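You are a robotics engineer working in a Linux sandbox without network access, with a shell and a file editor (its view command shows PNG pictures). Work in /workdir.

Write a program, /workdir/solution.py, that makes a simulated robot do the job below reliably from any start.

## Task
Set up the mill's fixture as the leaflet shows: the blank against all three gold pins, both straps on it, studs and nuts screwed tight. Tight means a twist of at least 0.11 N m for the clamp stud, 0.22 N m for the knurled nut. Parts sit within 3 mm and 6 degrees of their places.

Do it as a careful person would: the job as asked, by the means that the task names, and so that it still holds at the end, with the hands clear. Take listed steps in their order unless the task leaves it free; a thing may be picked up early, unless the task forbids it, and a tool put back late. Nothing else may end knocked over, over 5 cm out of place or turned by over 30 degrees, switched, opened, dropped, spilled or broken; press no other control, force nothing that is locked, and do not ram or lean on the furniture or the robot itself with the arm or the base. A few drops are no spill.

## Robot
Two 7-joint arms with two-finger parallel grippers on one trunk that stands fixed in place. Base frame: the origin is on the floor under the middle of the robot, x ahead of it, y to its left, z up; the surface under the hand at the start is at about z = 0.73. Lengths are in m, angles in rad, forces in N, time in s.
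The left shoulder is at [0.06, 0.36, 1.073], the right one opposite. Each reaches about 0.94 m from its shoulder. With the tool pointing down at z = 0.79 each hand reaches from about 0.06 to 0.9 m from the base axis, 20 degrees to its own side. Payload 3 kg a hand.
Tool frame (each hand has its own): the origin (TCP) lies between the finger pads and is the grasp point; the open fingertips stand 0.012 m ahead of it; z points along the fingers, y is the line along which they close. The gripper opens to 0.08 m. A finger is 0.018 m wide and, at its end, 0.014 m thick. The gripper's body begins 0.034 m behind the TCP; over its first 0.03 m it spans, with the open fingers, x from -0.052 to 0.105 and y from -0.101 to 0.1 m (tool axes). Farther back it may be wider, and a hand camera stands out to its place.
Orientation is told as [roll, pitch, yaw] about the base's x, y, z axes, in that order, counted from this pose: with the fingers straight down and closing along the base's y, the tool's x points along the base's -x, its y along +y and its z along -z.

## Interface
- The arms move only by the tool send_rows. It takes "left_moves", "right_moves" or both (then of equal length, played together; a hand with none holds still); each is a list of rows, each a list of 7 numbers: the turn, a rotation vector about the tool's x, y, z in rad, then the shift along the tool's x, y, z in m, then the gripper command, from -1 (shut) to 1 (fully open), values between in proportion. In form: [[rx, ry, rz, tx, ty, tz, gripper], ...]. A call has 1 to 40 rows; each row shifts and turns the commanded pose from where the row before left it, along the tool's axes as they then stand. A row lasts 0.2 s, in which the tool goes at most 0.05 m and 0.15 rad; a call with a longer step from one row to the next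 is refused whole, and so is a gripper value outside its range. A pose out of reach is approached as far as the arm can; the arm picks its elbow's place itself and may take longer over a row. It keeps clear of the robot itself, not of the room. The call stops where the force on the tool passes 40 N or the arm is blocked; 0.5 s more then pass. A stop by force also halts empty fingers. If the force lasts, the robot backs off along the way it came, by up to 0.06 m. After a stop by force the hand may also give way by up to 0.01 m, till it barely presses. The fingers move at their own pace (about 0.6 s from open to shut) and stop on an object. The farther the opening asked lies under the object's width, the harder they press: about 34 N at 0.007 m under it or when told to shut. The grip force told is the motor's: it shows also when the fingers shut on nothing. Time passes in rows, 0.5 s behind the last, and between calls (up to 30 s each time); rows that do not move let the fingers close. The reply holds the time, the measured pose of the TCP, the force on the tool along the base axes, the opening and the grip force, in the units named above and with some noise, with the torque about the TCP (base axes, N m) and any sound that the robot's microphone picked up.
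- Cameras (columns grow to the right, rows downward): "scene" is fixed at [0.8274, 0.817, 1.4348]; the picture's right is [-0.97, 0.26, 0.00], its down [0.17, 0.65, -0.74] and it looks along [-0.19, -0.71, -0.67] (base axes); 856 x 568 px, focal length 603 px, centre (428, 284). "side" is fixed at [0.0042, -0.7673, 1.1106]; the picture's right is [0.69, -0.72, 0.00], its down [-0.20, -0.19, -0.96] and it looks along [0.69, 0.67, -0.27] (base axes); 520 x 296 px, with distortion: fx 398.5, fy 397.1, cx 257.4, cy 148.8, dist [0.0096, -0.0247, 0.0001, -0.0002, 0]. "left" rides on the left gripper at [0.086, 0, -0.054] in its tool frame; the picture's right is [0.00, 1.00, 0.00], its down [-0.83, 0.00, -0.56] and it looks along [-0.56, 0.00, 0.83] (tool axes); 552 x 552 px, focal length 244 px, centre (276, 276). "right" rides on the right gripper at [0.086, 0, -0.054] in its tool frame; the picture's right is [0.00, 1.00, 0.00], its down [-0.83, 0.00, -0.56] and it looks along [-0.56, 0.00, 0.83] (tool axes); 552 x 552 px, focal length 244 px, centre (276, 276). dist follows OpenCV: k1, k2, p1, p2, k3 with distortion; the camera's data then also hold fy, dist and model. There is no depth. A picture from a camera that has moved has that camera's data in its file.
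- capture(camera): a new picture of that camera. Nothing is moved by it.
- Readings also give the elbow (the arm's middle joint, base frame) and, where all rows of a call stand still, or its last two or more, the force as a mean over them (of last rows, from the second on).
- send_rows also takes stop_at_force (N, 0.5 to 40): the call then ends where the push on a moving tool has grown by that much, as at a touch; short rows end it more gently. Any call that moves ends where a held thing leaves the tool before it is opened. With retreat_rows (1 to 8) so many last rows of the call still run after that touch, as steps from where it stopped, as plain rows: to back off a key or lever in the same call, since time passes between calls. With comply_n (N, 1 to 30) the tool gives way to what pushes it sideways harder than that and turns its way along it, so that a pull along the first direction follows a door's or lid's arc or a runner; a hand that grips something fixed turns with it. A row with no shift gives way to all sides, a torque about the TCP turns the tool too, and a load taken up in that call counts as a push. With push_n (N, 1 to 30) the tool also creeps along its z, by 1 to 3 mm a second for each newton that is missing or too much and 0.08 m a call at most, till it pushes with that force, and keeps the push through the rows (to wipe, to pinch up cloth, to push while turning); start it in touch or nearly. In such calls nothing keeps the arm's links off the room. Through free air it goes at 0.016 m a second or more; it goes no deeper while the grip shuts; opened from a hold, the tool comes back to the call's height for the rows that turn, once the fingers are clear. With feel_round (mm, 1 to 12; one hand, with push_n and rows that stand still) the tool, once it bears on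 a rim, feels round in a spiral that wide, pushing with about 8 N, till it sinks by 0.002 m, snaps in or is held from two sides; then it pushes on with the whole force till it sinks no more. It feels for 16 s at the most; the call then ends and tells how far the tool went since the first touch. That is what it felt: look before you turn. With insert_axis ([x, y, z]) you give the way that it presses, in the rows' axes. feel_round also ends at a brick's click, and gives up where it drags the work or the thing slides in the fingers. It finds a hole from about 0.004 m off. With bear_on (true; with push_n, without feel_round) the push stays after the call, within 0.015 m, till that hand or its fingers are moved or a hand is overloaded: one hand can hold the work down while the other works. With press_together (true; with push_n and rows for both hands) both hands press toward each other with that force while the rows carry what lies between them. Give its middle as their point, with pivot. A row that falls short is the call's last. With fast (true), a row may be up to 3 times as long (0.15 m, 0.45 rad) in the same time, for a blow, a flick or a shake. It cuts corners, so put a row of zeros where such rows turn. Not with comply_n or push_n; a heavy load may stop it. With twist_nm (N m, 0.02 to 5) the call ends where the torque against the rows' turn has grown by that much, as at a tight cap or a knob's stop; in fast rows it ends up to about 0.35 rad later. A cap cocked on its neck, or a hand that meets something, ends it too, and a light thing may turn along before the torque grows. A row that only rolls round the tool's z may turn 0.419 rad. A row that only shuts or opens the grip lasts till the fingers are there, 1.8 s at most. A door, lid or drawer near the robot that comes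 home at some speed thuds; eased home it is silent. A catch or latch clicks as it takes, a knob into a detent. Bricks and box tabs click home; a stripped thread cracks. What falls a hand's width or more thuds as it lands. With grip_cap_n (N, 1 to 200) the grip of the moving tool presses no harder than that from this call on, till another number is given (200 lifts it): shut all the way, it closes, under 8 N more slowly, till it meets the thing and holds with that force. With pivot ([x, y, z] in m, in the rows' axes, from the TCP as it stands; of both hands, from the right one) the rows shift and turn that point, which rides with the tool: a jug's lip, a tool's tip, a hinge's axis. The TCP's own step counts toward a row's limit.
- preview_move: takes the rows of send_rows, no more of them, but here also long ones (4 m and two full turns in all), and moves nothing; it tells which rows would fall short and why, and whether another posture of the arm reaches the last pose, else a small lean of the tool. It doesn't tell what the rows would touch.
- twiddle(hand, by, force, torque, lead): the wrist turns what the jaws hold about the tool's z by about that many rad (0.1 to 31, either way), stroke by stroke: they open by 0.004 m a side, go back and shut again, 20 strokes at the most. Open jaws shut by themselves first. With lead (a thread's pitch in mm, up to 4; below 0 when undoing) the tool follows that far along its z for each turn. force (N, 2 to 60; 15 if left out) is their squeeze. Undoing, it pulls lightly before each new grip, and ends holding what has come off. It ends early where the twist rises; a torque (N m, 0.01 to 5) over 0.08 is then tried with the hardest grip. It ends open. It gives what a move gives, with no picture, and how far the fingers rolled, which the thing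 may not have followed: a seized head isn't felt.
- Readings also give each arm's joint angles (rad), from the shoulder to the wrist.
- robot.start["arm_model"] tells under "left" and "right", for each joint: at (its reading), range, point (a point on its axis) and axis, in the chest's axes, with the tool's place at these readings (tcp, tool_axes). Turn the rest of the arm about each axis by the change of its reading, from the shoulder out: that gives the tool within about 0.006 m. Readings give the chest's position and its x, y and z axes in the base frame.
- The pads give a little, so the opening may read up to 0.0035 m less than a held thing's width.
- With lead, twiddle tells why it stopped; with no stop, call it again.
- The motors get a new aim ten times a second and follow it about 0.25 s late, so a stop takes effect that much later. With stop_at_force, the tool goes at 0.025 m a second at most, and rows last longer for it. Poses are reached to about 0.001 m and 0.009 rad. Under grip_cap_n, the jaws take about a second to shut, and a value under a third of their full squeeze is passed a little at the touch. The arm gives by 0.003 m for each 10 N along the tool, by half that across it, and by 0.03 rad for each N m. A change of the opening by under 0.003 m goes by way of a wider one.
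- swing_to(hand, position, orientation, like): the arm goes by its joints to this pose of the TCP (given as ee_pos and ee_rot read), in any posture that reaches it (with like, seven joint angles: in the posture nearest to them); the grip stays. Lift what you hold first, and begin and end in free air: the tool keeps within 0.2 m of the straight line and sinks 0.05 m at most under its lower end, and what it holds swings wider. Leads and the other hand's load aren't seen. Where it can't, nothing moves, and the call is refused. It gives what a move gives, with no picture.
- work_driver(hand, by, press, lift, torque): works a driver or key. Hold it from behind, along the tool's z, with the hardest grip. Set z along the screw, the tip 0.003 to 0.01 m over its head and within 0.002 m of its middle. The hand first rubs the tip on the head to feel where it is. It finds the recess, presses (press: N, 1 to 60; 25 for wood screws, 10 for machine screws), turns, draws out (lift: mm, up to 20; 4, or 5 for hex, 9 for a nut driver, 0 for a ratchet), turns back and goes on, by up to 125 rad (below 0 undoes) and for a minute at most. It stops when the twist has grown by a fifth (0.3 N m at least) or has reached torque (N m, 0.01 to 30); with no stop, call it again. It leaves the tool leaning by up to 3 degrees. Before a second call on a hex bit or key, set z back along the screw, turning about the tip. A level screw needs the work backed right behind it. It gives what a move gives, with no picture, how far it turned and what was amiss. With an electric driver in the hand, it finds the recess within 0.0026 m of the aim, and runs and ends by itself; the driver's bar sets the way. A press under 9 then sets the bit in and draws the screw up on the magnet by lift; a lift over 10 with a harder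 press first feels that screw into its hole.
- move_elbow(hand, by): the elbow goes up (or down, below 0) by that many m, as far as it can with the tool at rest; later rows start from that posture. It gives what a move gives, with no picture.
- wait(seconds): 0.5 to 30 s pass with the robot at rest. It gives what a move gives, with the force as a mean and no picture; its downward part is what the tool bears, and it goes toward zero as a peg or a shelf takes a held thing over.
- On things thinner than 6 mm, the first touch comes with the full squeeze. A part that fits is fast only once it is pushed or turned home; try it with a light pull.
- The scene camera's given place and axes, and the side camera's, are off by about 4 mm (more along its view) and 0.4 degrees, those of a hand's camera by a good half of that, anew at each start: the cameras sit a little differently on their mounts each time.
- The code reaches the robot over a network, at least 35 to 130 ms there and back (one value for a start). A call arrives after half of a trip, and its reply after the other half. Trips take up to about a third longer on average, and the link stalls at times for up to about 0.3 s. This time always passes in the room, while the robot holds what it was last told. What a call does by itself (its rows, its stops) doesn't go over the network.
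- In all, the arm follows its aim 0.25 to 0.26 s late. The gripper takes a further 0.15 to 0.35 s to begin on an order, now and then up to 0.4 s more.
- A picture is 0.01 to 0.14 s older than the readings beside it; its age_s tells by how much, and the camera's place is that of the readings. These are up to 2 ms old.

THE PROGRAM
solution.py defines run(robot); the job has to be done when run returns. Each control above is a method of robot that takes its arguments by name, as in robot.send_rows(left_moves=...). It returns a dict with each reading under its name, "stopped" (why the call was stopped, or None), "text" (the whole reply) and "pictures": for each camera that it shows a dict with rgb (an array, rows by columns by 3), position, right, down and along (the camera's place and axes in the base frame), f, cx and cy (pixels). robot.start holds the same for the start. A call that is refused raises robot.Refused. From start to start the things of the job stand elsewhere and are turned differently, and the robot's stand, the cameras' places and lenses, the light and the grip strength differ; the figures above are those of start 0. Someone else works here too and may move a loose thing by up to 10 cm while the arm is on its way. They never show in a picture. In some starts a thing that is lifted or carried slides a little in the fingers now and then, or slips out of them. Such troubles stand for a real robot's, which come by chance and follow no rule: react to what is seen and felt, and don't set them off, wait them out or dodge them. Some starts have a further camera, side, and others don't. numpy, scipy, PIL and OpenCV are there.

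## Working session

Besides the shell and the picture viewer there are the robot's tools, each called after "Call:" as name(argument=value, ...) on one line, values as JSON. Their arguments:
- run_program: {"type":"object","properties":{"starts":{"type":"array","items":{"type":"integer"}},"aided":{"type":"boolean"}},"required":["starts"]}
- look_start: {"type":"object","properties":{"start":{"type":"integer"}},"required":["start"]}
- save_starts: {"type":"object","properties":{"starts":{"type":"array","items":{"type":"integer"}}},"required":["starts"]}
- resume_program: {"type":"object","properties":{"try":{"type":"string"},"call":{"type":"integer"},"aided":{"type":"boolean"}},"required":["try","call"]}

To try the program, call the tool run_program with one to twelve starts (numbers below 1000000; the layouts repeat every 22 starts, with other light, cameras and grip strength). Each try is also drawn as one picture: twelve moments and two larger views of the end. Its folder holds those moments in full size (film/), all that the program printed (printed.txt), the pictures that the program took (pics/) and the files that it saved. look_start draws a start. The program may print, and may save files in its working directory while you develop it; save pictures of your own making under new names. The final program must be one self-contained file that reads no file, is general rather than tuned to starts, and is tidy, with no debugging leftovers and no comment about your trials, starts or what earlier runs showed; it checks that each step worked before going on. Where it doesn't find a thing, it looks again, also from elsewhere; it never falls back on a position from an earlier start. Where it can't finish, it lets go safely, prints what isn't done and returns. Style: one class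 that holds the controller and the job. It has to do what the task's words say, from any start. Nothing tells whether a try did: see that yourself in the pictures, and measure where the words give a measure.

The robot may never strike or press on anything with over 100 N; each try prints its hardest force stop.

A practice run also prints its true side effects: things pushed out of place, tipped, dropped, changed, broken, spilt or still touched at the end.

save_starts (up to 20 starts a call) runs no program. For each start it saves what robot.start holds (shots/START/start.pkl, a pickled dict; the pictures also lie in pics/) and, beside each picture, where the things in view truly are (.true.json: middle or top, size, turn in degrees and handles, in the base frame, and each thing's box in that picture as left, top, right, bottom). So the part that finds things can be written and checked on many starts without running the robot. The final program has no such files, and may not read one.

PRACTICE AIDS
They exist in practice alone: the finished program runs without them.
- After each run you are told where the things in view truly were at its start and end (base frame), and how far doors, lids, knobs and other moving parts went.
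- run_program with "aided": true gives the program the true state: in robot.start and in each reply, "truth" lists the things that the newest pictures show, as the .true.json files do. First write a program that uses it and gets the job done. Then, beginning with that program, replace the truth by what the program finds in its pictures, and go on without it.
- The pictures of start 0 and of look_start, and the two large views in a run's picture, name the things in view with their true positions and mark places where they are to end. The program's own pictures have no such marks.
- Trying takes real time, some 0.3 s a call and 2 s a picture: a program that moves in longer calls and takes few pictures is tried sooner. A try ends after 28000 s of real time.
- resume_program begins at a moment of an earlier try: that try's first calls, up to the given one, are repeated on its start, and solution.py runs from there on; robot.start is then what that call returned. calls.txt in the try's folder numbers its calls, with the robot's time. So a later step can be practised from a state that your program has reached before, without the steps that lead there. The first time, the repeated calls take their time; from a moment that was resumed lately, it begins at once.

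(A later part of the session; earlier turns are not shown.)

View /workdir/runs/031_start227/film.png

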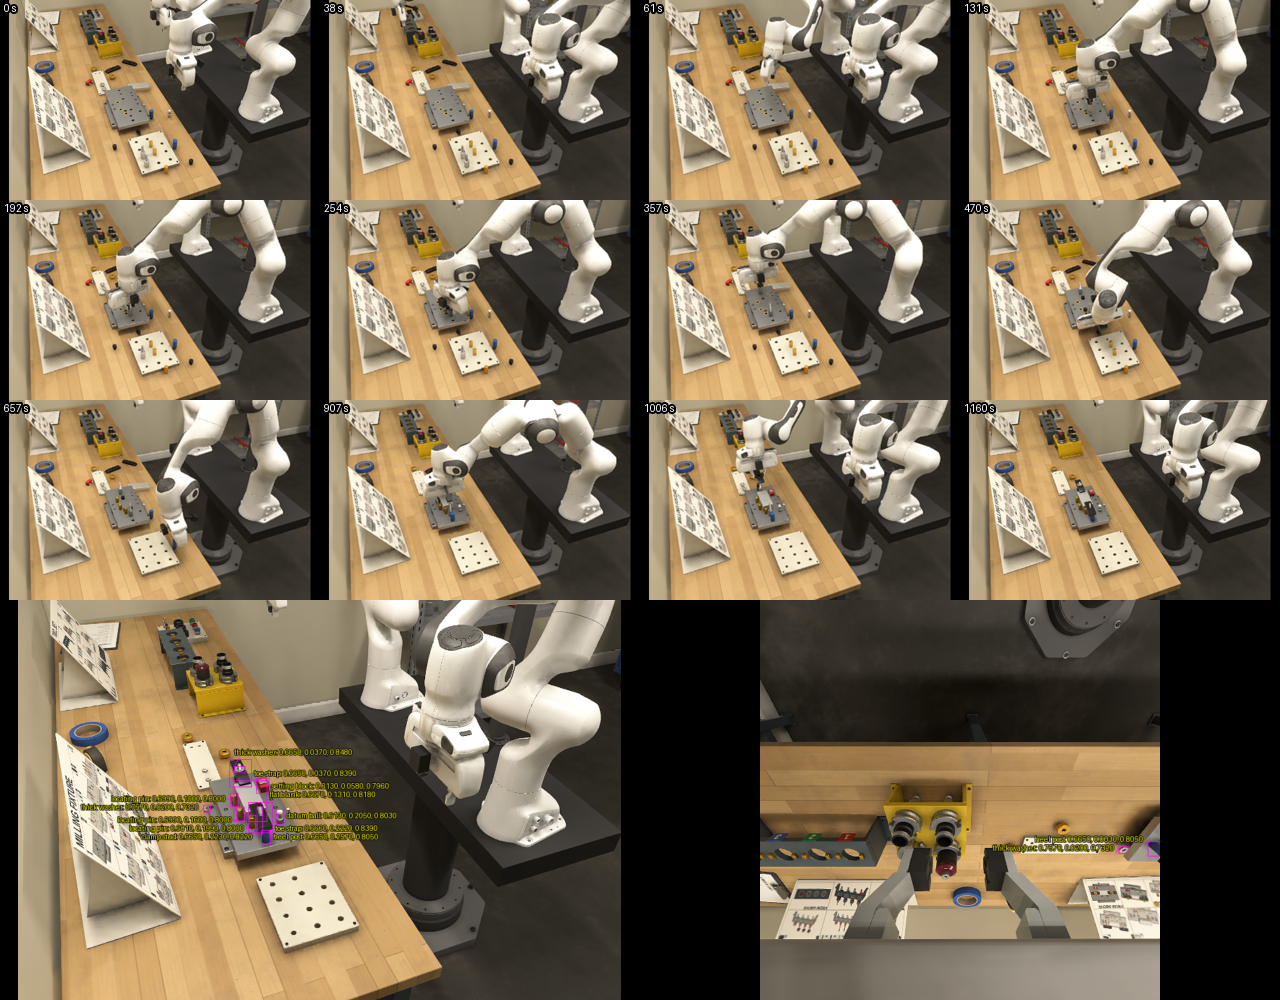

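```bash
cd /workdir/runs; for s in 264 308; do echo == $s; n=$(grep -n "passed its limit" 031_start$s/log.txt | head -1 | cut -d: -f1); sed -n "$((n-8)),$((n+8))p" 031_start$s/log.txt | cut -c1-250; done; echo; grep -h "DRAG\|SET DOWN\|LOST\|SLID\|RESEAT\|OCCUP" 031_start*/log.txt | cut -c1-170
```

```text
== 264
 290  657.1   940   45 MOVE pin left final risk 0.55 grasp 0.43 16 [ 1.82  0.   42.67] tilts [10. 10.] from [679.37 354.09 738.66] to [731.29  98.94 778.66] shift [0. 0. 0.]
 291  661.4   943   45   travel left [679.9  352.34 836.34] z [898 898 898] err [ 0.3  -1.24  0.06] [-0.06 -0.33 -0.  ] [ 0.01  0.57  0.03  1.89 -0.27  0.75 -1.03]
 292  661.4   944   45 hover pin score 0.83 moved [0.15 0.29 0.  ] 0.33
 294  664.7   947   45 down [-0.25  1.97 -0.24] [-0.1, 0.8, -0.6]
 295  665.7   948   45 gripped 14.70 16 [0.4, -0.4, 0.2] 44.20
 296  667.5   951   45 lifted 14.70 [0.5, -0.5, -0.6]
 297  672.6   958   46   travel left [730.45  98.82 857.65] z [813 813 813 857 927] err [-0.15  0.78  0.15] [0.   0.   0.07] [ 0.32  0.85  0.11  1.31 -0.23  1.11 -0.7 ]
 298  672.6   959   46 held pin edges 0.42 0.46 shift [-0.05 -0.01  0.04] turn 0.65 w 14.70 
 301  674.8   967   46    .. send_rows {'stop_at_force': 14} | stops so far: 1, the hardest at 40 N stopped in row 2 (left hand): the force on the tool passed its limit at 40 N (the readings are from after the stop); the commanded pose is now the mea
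 301  676.4   967   46 touch 0.51 [ 0.44 -0.08] [-0.7, -0.3, 0.4]
 304  680.4   972   46 placed pin 1 edges [ 0.5   0.33 -0.01] off [ 0.02  0.   -0.08] 0.00
 304  680.4   972   46 MOVE post right final risk 0.23 grasp 0.13 20 [ 0.    0.   46.25] tilts [0. 0.] from [605.27 -49.22 730.66] to [714.77 -96.54 778.66] shift [0. 0. 0.]
 305  685.3   976   46   travel left [ 400.    500.   1050.66] z [ 898  914  952  989 1026] err [ 0.8  -0.8   1.14] [0.5 0.  0. ] [-0.21 -0.55 -0.17  2.65 -0.11  1.03 -0.3 ]
 306  689.9   979   46   travel right [605.27 -49.22 831.91] z [1051 1004  957  910  863] err [-0.17  0.62  1.49] [-0.15 -0.24  0.07] [ 0.22  0.6   0.31  1.91 -0.28  0.68  0.46]
 307  689.9   981   46 hover post score 0.74 moved [1.35 0.56 0.  ] 1.46
 309  693.3   984   46 down [-1.12 -0.14 -1.51] [0.1, 0.3, -0.6]
 310  694.5   985   46 gripped 19.30 20 [0.4, 0.0, 0.3] 43.70
== 308
 514 1109.3  1578   89   travel left [ 400.    500.   1050.16] z [ 947  971  994 1018 1038] err [-0.1   0.    0.84] [ 0.   0.  -0.1] [-0.64 -0.56  0.24  2.65  0.15  1.03 -0.51]
 515 1114.3  1582   89   travel right [ 846.79 -305.47  803.16] z [1050  997  944  891  838] err [-1.39  1.17 -0.66] [0.57 0.19 0.19] [ 0.    1.17  0.13  0.9  -0.13  1.07 -0.21]
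 516 1114.3  1583   89 hover nut score 0.73 moved [1.14 1.44 0.  ] 1.84
 518 1117.6  1586   89 down [ 0.06 -0.27  0.34] [0.1, -0.7, -0.2]
 519 1119.2  1588   89 gripped 33.50 34 [-1.3, 0.3, -0.3] 40.60
 520 1121.0  1591   89 lifted 33.50 [-0.8, 0.0, -0.7]
 521 1123.8  1597   90   travel right [715.03 -62.8  907.87] z [788 788 788 788 788 828 828 859 902 908] err [ 133.37 -141.2  -119.57] [   0.13    0.22 -239.54] [ 0.14  1.45  0.22  0.43 -0.23  1.27 -1.18]
 521 1123.8  1597   90 SET DOWN nut [555.   165.   730.16]
 522 1123.8  1606   90    .. send_rows {} | stops so far: 1, the hardest at 40 N stopped in row 24 (right hand): the force on the tool passed its limit at 40 N (the readings are from after the stop); the commanded pose is now the measured one
 522 1129.2  1606   90   travel right [555.13 165.56 788.87] z [809 839 896 902 902 878 859 822 789] err [ 90.27 -47.56  50.83] [-0.4 -0.6 10.5] [ 0.65  0.94  0.05  1.23 -0.06  0.98  0.26]
 522 1129.2  1606   90 SET DOWN nut [555.   165.   730.16]
 523 1132.1  1611   90   travel right [555.13 165.56 788.87] z [866 860 789] err [0.37 0.74 0.93] [0.4  0.36 0.3 ] [ 0.77  0.91  0.05  1.42 -0.05  0.81  0.49]
 524 1132.1  1612   90 held nut edges 0.57 0.77 shift [-0.38  0.03 -0.61] turn 0.14 w 33.50 
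 527 1134.8  1617   90    .. send_rows {'stop_at_force': 4} | stops so far: 1, the hardest at 40 N stopped in row 1 (right hand): the force on the tool changed by as much as was asked; the commanded pose now lies on the row's line, as far along as th
 527 1136.0  1617   90 touch 0.24 [ 0.64 -0.09] [-0.4, 0.0, 0.1]
 530 1145.5  1626   90   travel right [ 400.   -500.   1050.16] z [ 827  843  882  921  959  998 1037] err [-0.9  -0.9  -1.66] [0.5 0.2 0.2] [-0.   -0.57 -0.38  2.65 -0.23  1.04 -0.21]
 531 1149.2  1631   90   travel left [562.32 174.7  839.28] z [1051  993  935  878] err [-1.42 -0.7  -1.58] [ 0.08  0.44 -0.16] [-0.27  0.44  0.59  2.26 -0.46  0.57  1.6 ]

 284  592.3   881   55 DRAG block ('left', np.float64(5.807977447758535), 48, array([56.57, 56.57,  0.  ]), np.False_)
 495 1039.4  1424   73 LOST nut
 192  443.7   690   56 DRAG button ('left', np.float64(5.548780993617766), 16, array([18.48,  7.65,  0.  ]), np.False_)
 279  605.1   935   60 DRAG block ('left', np.float64(5.718487805619829), 48, array([56.57, 56.57,  0.  ]), np.False_)
 367  789.4  1181   65 RESEAT blank True
 395  840.8  1250   66 RESEAT blank True
 191  435.9   674   51 DRAG button ('left', np.float64(5.891258288145085), 16, array([18.48,  7.65,  0.  ]), np.False_)
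 570 1241.2  1814   85 LOST nut
 218  471.3   687   33 LOST button
 354  741.2  1061   69 DRAG block ('left', np.float64(5.677111343160762), 48, array([56.57, 56.57,  0.  ]), np.False_)
 415  876.0  1218   73 held blank edges 0.09 0.54 shift [-1.22  0.05  4.66] turn 0.20 w 49.80 SLID
 415  876.0  1218   73 SET DOWN blank [510.   -22.5  730.78]
 206  457.1   686   49 DRAG button ('left', np.float64(6.037185313213178), 16, array([18.48,  7.65,  0.  ]), np.False_)
 444  925.1  1294   72 RESEAT blank True
 539 1125.2  1602   75 held washer edges 0.05 0.41 shift [-11.1   -0.     6.12] turn 18.15 w 24.40 SLID
 539 1125.2  1602   75 SET DOWN washer [730.21 -92.89 750.65]
 540 1129.2  1610   76 SET DOWN washer [730.21 -92.89 750.65]
 541 1130.5  1613   76 SET DOWN washer [730.21 -92.89 750.65]
 542 1131.8  1615   76 LOST washer
 551 1153.3  1638   77 DRAG washer None
 332  728.7  1051   71 DRAG block ('right', np.float64(7.064966883699856), 48, array([ -0., -80.,   0.]), np.False_)
 348  786.5  1122   88 DRAG block ('right', np.float64(7.149272315587009), 32, array([-18.48,  -7.65,   0.  ]), np.False_)
 200  460.0   682   50 DRAG button ('left', np.float64(6.2244620041817775), 16, array([14.14, 14.14,  0.  ]), np.False_)
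 302  670.3   956   59 LOST post
 389  866.6  1192   71 SET DOWN block [ 560.   -157.5   730.24]
 498 1099.7  1488   77 held strap edges 0.36 0.72 shift [-2.04 -0.06  1.9 ] turn 0.78 w 29.80 SLID
 498 1099.7  1488   78 SET DOWN strap [ 587.5  -127.5   730.24]
 447  956.1  1331   53 RESEAT strap True
 328  699.1  1058   74 DRAG block ('right', np.float64(6.917848906261993), 48, array([ -0., -80.,   0.]), np.False_)
 314  675.1   991   68 DRAG block ('right', np.float64(7.183309320273441), 48, array([ -0., -80.,   0.]), np.False_)
 521 1123.8  1597   90 SET DOWN nut [555.   165.   730.16]
 522 1129.2  1606   90 SET DOWN nut [555.   165.   730.16]
```

```bash
cd /workdir; cat src/f_arm.py
```

```text
    # Moving

    def tool(self, hand):
        axes = Rotation.from_euler("xyz", self.state[f"{hand}_ee_rot"]).as_matrix() @ DOWN_POSE
        return frame(self.state[f"{hand}_ee_pos"], axes)

    def width(self, hand):
        return self.state[f"{hand}_width"] / MM

    def note(self, hand, reply, aimed=None):
        """Keeps track of the commanded pose, round which the measured one scatters."""
        self.state, doubt = reply, self.doubt[hand]
        if aimed is None or reply["stopped"]:
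            self.aim[hand], doubt[:] = self.tool(hand), (20, 2)
            return
        error = np.linalg.solve(aimed, self.tool(hand))
        way = np.linalg.norm((aimed - self.aim[hand])[:3, 3])
        strayed = np.linalg.norm([error[:3, 3], rotvec(error[:3, :3])], axis=1) > (3 * MM, 0.05)
        doubt += 0.02 + np.array([doubt[1] * (8 * way) ** 2, 0]) + 20 * strayed
        trust = doubt / (doubt + 1) * (way > MM)
        doubt *= 1 - trust
        self.aim[hand] = aimed @ frame(trust[0] * error[:3, 3], turn(*trust[1] * rotvec(error[:3, :3])))

    def send(self, hand, poses, openings=None, **options):
        """Takes the tool through poses, a row for each; tells why it stopped early, if it did."""
        openings = np.broadcast_to(self.opening[hand] if openings is None else openings, len(poses)).clip(0, 80)
        for first in range(0, max(len(poses) - 1, 1), 39):
            chain = [self.aim[hand], *poses[first:first + 40]]
            steps = [np.linalg.solve(*pair) for pair in zip(chain, chain[1:])]
            rows = [[*rotvec(step[:3, :3]), *step[:3, 3], opening / 40 - 1]
                    for step, opening in zip(steps, openings[first:])]
            reply = self.robot.send_rows(**{f"{hand}_moves": np.round(rows, 6).tolist()}, **options)
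            self.note(hand, reply, None if "push_n" in options else chain[-1])
            if reply["stopped"] or np.abs(self.aim[hand] - chain[-1]).max() > 0.025:
                break
        self.opening[hand] = float(openings[-1])
        return self.state["stopped"]

    def grip(self, hand, opening, **options):
        self.send(hand, [self.aim[hand]], opening, **options)

    def crossing(self, hand, start, goal, step):
        """Poses from one to another along a straight line, on which the wrist stays bent and rolls evenly."""
        ends, poses = self.posture(hand, np.array([start, goal])), np.linspace(start, goal, 1000)
        pointing, inward = poses[:, :3, 2].copy(), unit((self.shoulder[hand] - poses[:, :3, 3]) * [1, 1, 0])
        for bow in np.arange(0, 1, 0.1):
            z = unit(pointing + bow * inward * np.sin(np.linspace(0, np.pi, len(poses)))[:, None])
            y = unit(np.cross(z, [1, 0, 0]))
            poses[:, :3, :3] = np.stack([np.cross(y, z), y, z], axis=2)
            arm = self.posture(hand, poses)
            if arm.bend.min() > min(0.4, ends.bend.min() - 0.02):
                break
        rolls = SIDE[hand] * (arm.roll - np.linspace(*ends.roll, len(poses)))
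        poses[:, :3, :3] = poses[:, :3, :3] @ Rotation.from_rotvec(rolls[:, None] * UP).as_matrix()
        change = np.diff(poses, axis=0, prepend=poses[:1])
        rows = np.cumsum(np.maximum(np.linalg.norm(change[:, :3, 3], axis=1) / step,
                                    np.linalg.norm(change[:, :3, :3], axis=(1, 2)) / np.sqrt(2) / 0.13))
        return poses[np.searchsorted(rows, np.linspace(0, rows[-1], int(rows[-1]) + 2))]

    def straight(self, hand, goal, step=0.02, **options):
        return self.send(hand, line(self.aim[hand], goal, step), **options)

    def rise(self, hand, height, **options):
        return self.straight(hand, shifted(self.aim[hand], height * UP), **options)

    def headroom(self, hand, tools, load=None):
        """How far each tool pose has to rise for the hand and its load to pass well over everything."""
        maps = cv2.dilate(self.height_maps(load), np.ones((17, 17), np.uint8))
        points = hand_points(max(self.opening[hand], round(self.width(hand), -1)))
        if load:
            points = np.vstack([points, carry(load.held, along_edges(load.shape.points))])
        depths = np.maximum(self.intrusion(maps, tools, points), self.arm_intrusion(maps, hand, tools))
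        lowest = (tools[:, 2, :3] @ points.T).min(1) + tools[:, 2, 3]
        return np.maximum(depths[:, -1] + 0.015, self.table + (0.04 if load else 0.085) - lowest)

    def low_way(self, hand, way, load):
        """Lifts a way over everything, and bows it sideways where that lets a load stay lower."""
        rows, choices = np.arange(len(way)), []
        across = np.cross((way[-1] - way[0])[:3, 3], UP)
        for bow in (0, 0.03, -0.03, 0.06, -0.06) if np.linalg.norm(across) > 0.15 else [0]:
            poses = way.copy()
            poses[:, :3, 3] += bow * unit(across) * np.sin(np.linspace(0, np.pi, len(way)))[:, None]
            needed = poses[:, 2, 3] + self.headroom(hand, poses, load)
            needed[[0, -1]] = np.maximum(needed, poses[:, 2, 3])[[0, -1]]
            poses[:, 2, 3] = (needed - 0.025 * np.maximum(np.abs(rows - rows[:, None]) - 1, 0)).max(1)
            strain = min(self.posture(hand, poses).risk.max(), 5)
            choices.append((poses[:, 2, 3].mean() + 0.1 * abs(bow) + 0.02 * strain, poses))
        return min(choices, key=lambda choice: choice[0])[1]

    def travel(self, hand, goal, opening=None, load=None):
        """Rises, crosses over everything and comes down to the goal; a load is carried slowly and low."""
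        if self.active not in (hand, None):
            self.park(self.active)
        self.active = hand
        if opening is not None:
            self.opening[hand] = opening
        self.raise_elbow(hand)
        start = self.aim[hand]
        way = self.crossing(hand, start, goal, 0.02 if load else 0.04)
        if load:
            way = self.low_way(hand, way, load)
        else:
            way[:, 2, 3] = np.maximum(way[:, 2, 3], (way[:, 2, 3] + self.headroom(hand, way)).max())
        stopped = self.send(hand, [*line(start, way[0], 0.03), *way, way[-1], *line(way[-1], goal, 0.02), goal])
        log("  travel", hand, goal[:3, 3] * 1000, "z", np.round(way[::3, 2, 3] * 1000).astype(int), "err", (self.tool(hand) - goal)[:3, 3] * 1000, rotvec(self.tool(hand)[:3, :3] @ goal[:3, :3].T) * 100, np.array(self.state[hand + "_joint angles"]))  #D
        self.raise_elbow(hand)
        return not stopped and np.abs(self.tool(hand) - goal).max() < 0.03

    def raise_elbow(self, hand):
        """Keeps the arm in the upright plane that the planning takes for granted."""
        def slant():
            return abs(np.sin(self.state[f"{hand}_joint angles"][1:3]).prod())

        if slant() > 0.35:
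            self.note(hand, self.robot.move_elbow(hand=hand, by=0.3), self.aim[hand])
            log("elbow", hand, np.array(self.state[hand + "_joint angles"]))  #D
        if slant() > 0.55:
            self.unwind(hand)

    def unwind(self, hand):
        """Swings an arm high above the table into its resting posture."""
        self.rise(hand, max(self.table + 0.3 - self.aim[hand][2, 3], 0))
        place = self.parking(hand)[:3, 3].tolist()
        self.note(hand, self.robot.swing_to(hand=hand, position=place, orientation=[0, 0, 0], like=PARKED))
        log("swung", hand, np.array(self.state[hand + "_joint angles"]))  #D

    def parking(self, hand):
        return frame((0.40, 0.50 * SIDE[hand], self.table + 0.32), DOWN_POSE)

    def park(self, hand):
        """Takes a hand out of the way."""
        self.active = None
        arrived = any(self.travel(hand, self.parking(hand)) for _ in range(2))
        if not arrived or abs(self.state[f"{hand}_joint angles"][2]) > 0.5:
            self.unwind(hand)
        self.active = None

    # Looking

    def look(self, hand):
        view = self.make_view(hand, self.robot.capture(camera=hand)["pictures"][hand], self.width(hand) * MM)
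        if hand in self.gains:
            self.label(view)
            self.hide_parts([view], [part for part in self.parts if "tray" in part.name])
        return view

    def viewpoint(self, hand, point, lean, yaw, distance):
        """A tool pose from which the hand's camera sees a point; lean and yaw count from the arm's line."""
        toward = unit((point - self.shoulder[hand]) * [1, 1, 0])
        axes = turn(z=np.arctan2(toward[1], toward[0])) @ turn(y=-lean) @ turn(z=yaw) @ DOWN_POSE
        sight = unit(CAMERA_MOUNT[:3, 2] - 0.15 * CAMERA_MOUNT[:3, 1])
        tool = frame(point - axes @ (distance * sight + CAMERA_MOUNT[:3, 3]), axes)
        tools = np.array([shifted(tool, -back * toward) for back in np.arange(0, 0.4, 0.01)])
        tools[:, 2, 3] += np.maximum(self.headroom(hand, tools), 0)
        return tools[(self.posture(hand, tools).risk < 0.5).argmax()]

    def sweep(self, hand, yaw=0.0):
        """Pictures of the hand's half of the table."""
        views = []
        for x, pitch, y in [(0.55, 0.2, y) for y in (0.1, 0.32, 0.54)] + [(0.745, 0, y) for y in (0.54, 0.32, 0.1)]:
            axes = turn(z=yaw * SIDE[hand]) @ turn(y=pitch) @ DOWN_POSE
            self.travel(hand, frame((x, y * SIDE[hand], self.table + 0.25), axes), 80)
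            views.append(self.look(hand))
        return views

    def find_fixture(self, views):
        """Sweeps the table till the gold rings show, and adds the pictures to views; tells the plate's middle."""
        for yaw in SWEEPS:
            for hand in HANDS:
                views[hand] += self.sweep(hand, yaw)
            rings = [found[0].mean(0) for hand in HANDS for view in views[hand]
                     if (found := self.gold_rings(view, self.table + PLATE_HEIGHT))]
            if rings:
                return np.median(rings, axis=0) - np.r_[np.mean(PINS, axis=0), 0] * MM
        raise RuntimeError("the fixture cannot be found")

    def study_plate(self, hand, middle, views):
        """Adds close pictures of the plate to views till the hand's camera can be calibrated on them."""
        for distance in (0.21, 0.18, 0.25):
            for lean, yaw in ((0, 0), (0.3, 0), (0, 1.3), (0.3, 1.3), (0.3, -1.3), (0, -1.3)):
                tool = self.viewpoint(hand, middle, lean, yaw, distance)
                self.travel(hand, shifted(tool, UP * max(middle[2] + 0.09 - tool[2, 3], 0)))
                views.append(self.look(hand))
            misfit = self.calibrate(hand, views)
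            log("calibrated", hand, misfit, self.plate[hand][:3, 3] * 1000, self.mount[hand][:3, 3] * 1000)  #D
            if misfit < 0.7:
                return
        raise RuntimeError(f"the {hand} camera cannot be calibrated on the fixture")

    def get_bearings(self):
        """Finds the fixture, calibrates both hand cameras on it, maps the table and finds the parts."""
        self.park("right")
        views = {hand: [] for hand in HANDS}
        middle = self.find_fixture(views)
        for hand in reversed(HANDS):
            self.study_plate(hand, middle, views[hand])
        left, right = self.plate.values()
        self.fixture = frame((left[:3, 3] + right[:3, 3]) / 2, left[:3, :3])
        self.table = self.fixture[2, 3] - PLATE_HEIGHT
        for hand in HANDS:
            self.balance(hand, views[hand])
            for view in views[hand]:
                self.label(view)
        self.first_views = views["left"] + views["right"]
        self.map_table(self.first_views)
        self.search(self.parts, self.first_views)
        self.map_clutter(self.first_views)
```

```bash
cd /workdir/runs; grep -n "MOVE nut" -A9 031_start308/log.txt | cut -c1-260 | sed -n 1,60p; echo; grep -n "^ 52[12]" 031_start308/calls.txt | cut -c1-400; sed -n '521,524p' 031_start308/calls.txt | cut -c1-600; echo; n=$(grep -n "SET DOWN block" 031_start249/log.txt | head -1 | cut -d: -f1); sed -n "$((n-22)),$((n+6))p" 031_start249/log.txt | cut -c1-250
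```

```text
409: 513 1104.3  1574   89 MOVE nut right final risk 0.66 grasp 0.04 34 [ 0.  0. 18.] tilts [0. 0.] from [ 846.79 -305.47  730.16] to [715.   -63.26 851.16] shift [0. 0. 0.]
410- 514 1109.3  1578   89   travel left [ 400.    500.   1050.16] z [ 947  971  994 1018 1038] err [-0.1   0.    0.84] [ 0.   0.  -0.1] [-0.64 -0.56  0.24  2.65  0.15  1.03 -0.51]
411- 515 1114.3  1582   89   travel right [ 846.79 -305.47  803.16] z [1050  997  944  891  838] err [-1.39  1.17 -0.66] [0.57 0.19 0.19] [ 0.    1.17  0.13  0.9  -0.13  1.07 -0.21]
412- 516 1114.3  1583   89 hover nut score 0.73 moved [1.14 1.44 0.  ] 1.84
413- 518 1117.6  1586   89 down [ 0.06 -0.27  0.34] [0.1, -0.7, -0.2]
414- 519 1119.2  1588   89 gripped 33.50 34 [-1.3, 0.3, -0.3] 40.60
415- 520 1121.0  1591   89 lifted 33.50 [-0.8, 0.0, -0.7]
416- 521 1123.8  1597   90   travel right [715.03 -62.8  907.87] z [788 788 788 788 788 828 828 859 902 908] err [ 133.37 -141.2  -119.57] [   0.13    0.22 -239.54] [ 0.14  1.45  0.22  0.43 -0.23  1.27 -1.18]
417- 521 1123.8  1597   90 SET DOWN nut [555.   165.   730.16]
418- 522 1123.8  1606   90    .. send_rows {} | stops so far: 1, the hardest at 40 N stopped in row 24 (right hand): the force on the tool passed its limit at 40 N (the readings are from after the stop); the commanded pose is now the measured one
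--
440: 543 1172.8  1665   93 MOVE nut right final risk 0.04 grasp 0.04 34 [ 0.  0. 18.] tilts [0. 0.] from [553.41 164.15 730.16] to [715.   -63.26 851.16] shift [0. 0. 0.]
441- 544 1179.4  1671   93   travel left [ 400.    500.   1050.16] z [ 961  979  997 1014 1031 1046] err [1.2  1.5  0.24] [ 0.5 -0.2 -0.5] [-0.42 -0.54  0.03  2.65  0.01  1.02 -0.41]
442- 545 1185.0  1676   93   travel right [553.41 164.15 803.16] z [1049 1010  971  932  894  855  827] err [ 0.89  0.55 -0.46] [-0.35  0.07  0.02] [ 0.77  0.88  0.06  1.44 -0.07  0.83  0.45]
443- 546 1185.0  1677   93 hover nut score 0.74 moved [1.17 1.57 0.  ] 1.96
444- 548 1188.1  1680   93 down [ 0.52 -0.51  0.14] [-1.4, -1.0, -0.3]
445- 549 1189.7  1682   93 gripped 33.50 34 [0.5, -0.3, -0.4] 41.20
446- 550 1191.5  1685   93 lifted 33.50 [-0.3, 0.3, -1.6]
447- 551 1198.8  1697   94   travel right [714.96 -62.83 907.88] z [788 802 816 820 820 834 850 863 902 908] err [-0.56 -0.87 -0.18] [-0.25  0.31  0.12] [-0.08  0.83  0.68  1.44 -0.56  1.07 -3.1 ]
448- 552 1199.9  1698   94 elbow right [ 0.12  0.74  0.39  1.46 -0.31  1.01 -3.22]
449- 553 1199.9  1700   94 held nut edges 0.73 0.75 shift [ 0.41  0.02 -0.19] turn 0.44 w 33.50 
--
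473: 603 1315.7  1888   96 MOVE nut right relay risk 1.60 grasp 0.04 34 [ 0.  0. 18.] tilts [0. 0.] from [ 715.89 -358.97  730.16] to [ 557.5  -160.    730.16] shift [0. 0. 0.]
474- 604 1323.1  1894   96   travel right [ 715.89 -358.97  803.16] z [960 917 904 904] err [-1.09 -0.13 -0.16] [-0.05  0.19 -0.63] [ 0.1   0.7  -0.1   1.78  0.11  0.67 -0.31]
475- 605 1323.1  1896   96 hover nut score 0.79 moved [1.5  0.82 0.  ] 1.71
476- 607 1326.3  1898   96 down [ 0.41 -0.25  0.64] [-0.1, -0.1, -0.6]
477- 608 1327.9  1900   96 gripped 33.00 34 [-0.8, 1.3, -0.7] 41.20
478- 609 1329.7  1903   96 lifted 33.00 [0.4, 0.1, -1.6]
479- 610 1333.9  1910   96   travel right [ 557.69 -159.14  789.28] z [789 789 789 789 789] err [-0.19  0.14 -0.58] [ 0.28 -0.1  -0.24] [ 0.27  0.48  0.1   2.25 -0.12  0.41 -0.76]
480- 611 1333.9  1911   96 held nut edges 0.70 0.78 shift [-0.1  -0.01 -0.59] turn 0.02 w 33.00 
481- 614 1336.5  1917   96    .. send_rows {'stop_at_force': 4} | stops so far: 1, the hardest at 40 N stopped in row 1 (right hand): the force on the tool changed by as much as was asked; the commanded pose now lies on the row's line, as far along as the tool
482- 614 1337.7  1917   96 touch -0.58 [0.55 0.14] [0.3, 0.1, -0.6]
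--
498: 632 1375.2  1958   99 MOVE nut left final risk 0.04 grasp 0.04 34 [ 0.  0. 18.] tilts [0. 0.] from [ 557.5  -160.    730.16] to [715.46 122.74 851.16] shift [0. 0. 0.]
499- 633 1380.8  1963   99   travel left [ 557.5  -160.    803.16] z [947 904 904 904] err [-0.2   1.4  -1.36] [ 0.3   0.2  -0.32] [ 0.61  0.89  0.25  1.45 -0.27  0.84 -0.63]
500- 634 1380.8  1964   99 hover nut score 0.78 moved [ 0.06 -1.26 -0.  ] 1.26
501- 636 1384.0  1967   99 down [-0.36  0.06 -0.36] [-0.4, 0.3, 0.0]
502- 637 1385.1  1969   99 gripped 32.90 34 [-0.6, 0.1, 0.0] 40.90
503- 638 1386.9  1972   99 lifted 32.90 [0.5, 0.1, -1.3]
504- 639 1393.3  1983   99   travel left [715.19 122.07 906.42] z [788 800 800 788 789 834 866 902 906] err [-1.19 -0.37  0.88] [ 0.27 -0.33  0.15] [ 0.67  0.66 -0.39  1.59  0.29  0.94  1.65]
505- 640 1393.3  1985   99 held nut edges 0.27 0.73 shift [ 0.41 -0.02  0.86] turn 0.31 w 32.90 
506- 643 1395.3  1991   99    .. send_rows {'stop_at_force': 4} | stops so far: 1, the hardest at 40 N stopped in row 2 (left hand): the force on the tool changed by as much as was asked; the commanded pose now lies on the row's line, as far along as the tool 
507- 643 1396.7  1991   99 touch 8.51 [-0.31  0.67] [-0.6, 0.0, -0.4]

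521 1123.8 s send_rows
522 1129.2 s send_rows
523 1132.1 s send_rows
524 1132.1 s capture

 363  805.6  1115   68 gripped 41.70 42 [-0.1, 1.3, 0.5] 24.80
 364  807.4  1118   68 lifted 41.70 [0.0, -0.5, -0.5]
 365  812.1  1125   68   travel right [ 555.82 -159.37  791.98] z [792 792 795 793 793 792] err [-0.82 -0.23  2.32] [0.07 0.27 0.02] [ 0.55  0.55 -0.15  2.06  0.07  0.81 -0.17]
 366  812.1  1127   69 held block edges 0.35 0.73 shift [-1.46  0.01 -0.29] turn 0.38 w 41.70 
 369  815.1  1134   69    .. send_rows {'stop_at_force': 4} | stopped in row 1 (right hand): the force on the tool changed by as much as was asked; the commanded pose now lies on the row's line, as far along as the tool got
 369  816.4  1134   69 touch -0.42 [ 0.01 -0.51] [-0.2, 0.2, -0.5]
 372  824.1  1142   69   travel right [ 558.62 -145.43  839.86] z [832 832 832 836] err [ 0.58  0.63 -0.36] [-0.26 -0.33  0.15] [ 0.33  0.37  0.08  2.25 -0.07  0.52 -1.23]
 374  828.1  1146   69   travel right [ 571.26 -152.94  839.86] z [840 840 840 840] err [ 0.54  0.04 -1.56] [-0.37  0.39 -0.05] [ 0.56  0.4  -0.17  2.21  0.13  0.55 -0.09]
 376  831.9  1150   69   travel right [ 567.4  -167.13  839.86] z [839 839 840 840] err [ 0.3  -0.47 -0.16] [ 0.16  0.12 -0.25] [ 0.77  0.4  -0.39  2.24  0.29  0.55  1.07]
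 377  831.9  1153   70 search block [0.74]
 377  831.9  1153   70 inspect block [ 560.   -157.5   741.24] 0.05 -> 0.74 [ 559.54 -157.72  741.24] tilt 90 strays []
 377  831.9  1154   71 MOVE block left relay risk 3.76 grasp 1.75 42 [-0.   -9.31 29.52] tilts [52. 38.] from [ 573.34 -149.62  741.24] to [ 560.   -157.5   730.24] shift [0. 0. 0.]
 378  837.9  1159   71   travel right [ 400.   -500.   1050.24] z [ 840  897  955 1012] err [-3.1   0.3   1.46] [-0.2 -0.2  0.2] [ 0.37 -0.72 -0.71  2.64 -0.5   1.14  0.02]
 379  839.2  1160   71 elbow right [ 0.   -0.59 -0.38  2.66 -0.24  1.05 -0.2 ]
 380  846.3  1166   71   travel left [ 547.88 -164.56  805.55] z [1051 1018  991  967  944  919  886  846  838] err [-2.18 -0.04 -2.65] [ 0.65  0.1  -0.3 ] [ 1.01  0.94 -0.01  1.43 -1.09  1.09 -0.91]
 381  846.3  1167   71 hover block score 0.68 moved [-0.45 -0.84 -0.  ] 1.06
 383  849.6  1170   71 down [ 0.28 -0.59  0.65] [-0.7, 0.1, -0.3]
 384  851.3  1171   71 gripped 41.80 42 [0.3, 0.1, -0.2] 24.90
 385  853.1  1174   71 lifted 41.80 [0.1, -0.8, -1.7]
 386  857.6  1180   71   travel left [ 569.31 -153.31  799.05] z [794 798 800 803 803] err [-0.41  0.61 -0.45] [-0.08 -0.48  0.08] [ 0.22  1.24  0.73  1.1  -0.1   1.22 -1.95]
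 387  859.6  1182   71 elbow left [ 0.23  1.24  0.71  1.1  -0.08  1.22 -1.96]
 389  866.6  1192   71 swung left [-0.41 -0.54  0.02  2.66  0.01  1.02 -0.41]
 389  866.6  1192   71 SET DOWN block [ 560.   -157.5   730.24]
 391  877.0  1208   71   travel left [ 569.31 -153.31  799.05] z [1050 1000  926  850  803  820  804  805  820  820  822  856  850] err [ 0.09 -0.59 -0.65] [-0.14 -0.06 -0.24] [ 0.31  1.19  0.57  1.08  0.08  1.23 -2.03]
 392  878.0  1209   71 elbow left [ 0.37  1.16  0.46  1.08  0.19  1.23 -2.07]
 393  878.0  1211   71 held block edges 0.13 0.66 shift [0.69 0.02 1.97] turn 0.44 w 41.80 
 396  880.7  1216   71    .. send_rows {'stop_at_force': 4} | stopped in row 1 (left hand): the force on the tool changed by as much as was asked; the commanded pose now lies on the row's line, as far along as the tool got
 396  882.0  1216   71 touch 0.48 [ 1.23 -0.18] [-1.0, -0.6, -0.5]
 399  887.1  1221   72 elbow left [ 0.45  1.09  0.33  1.1   0.33  1.26 -2.12]
```

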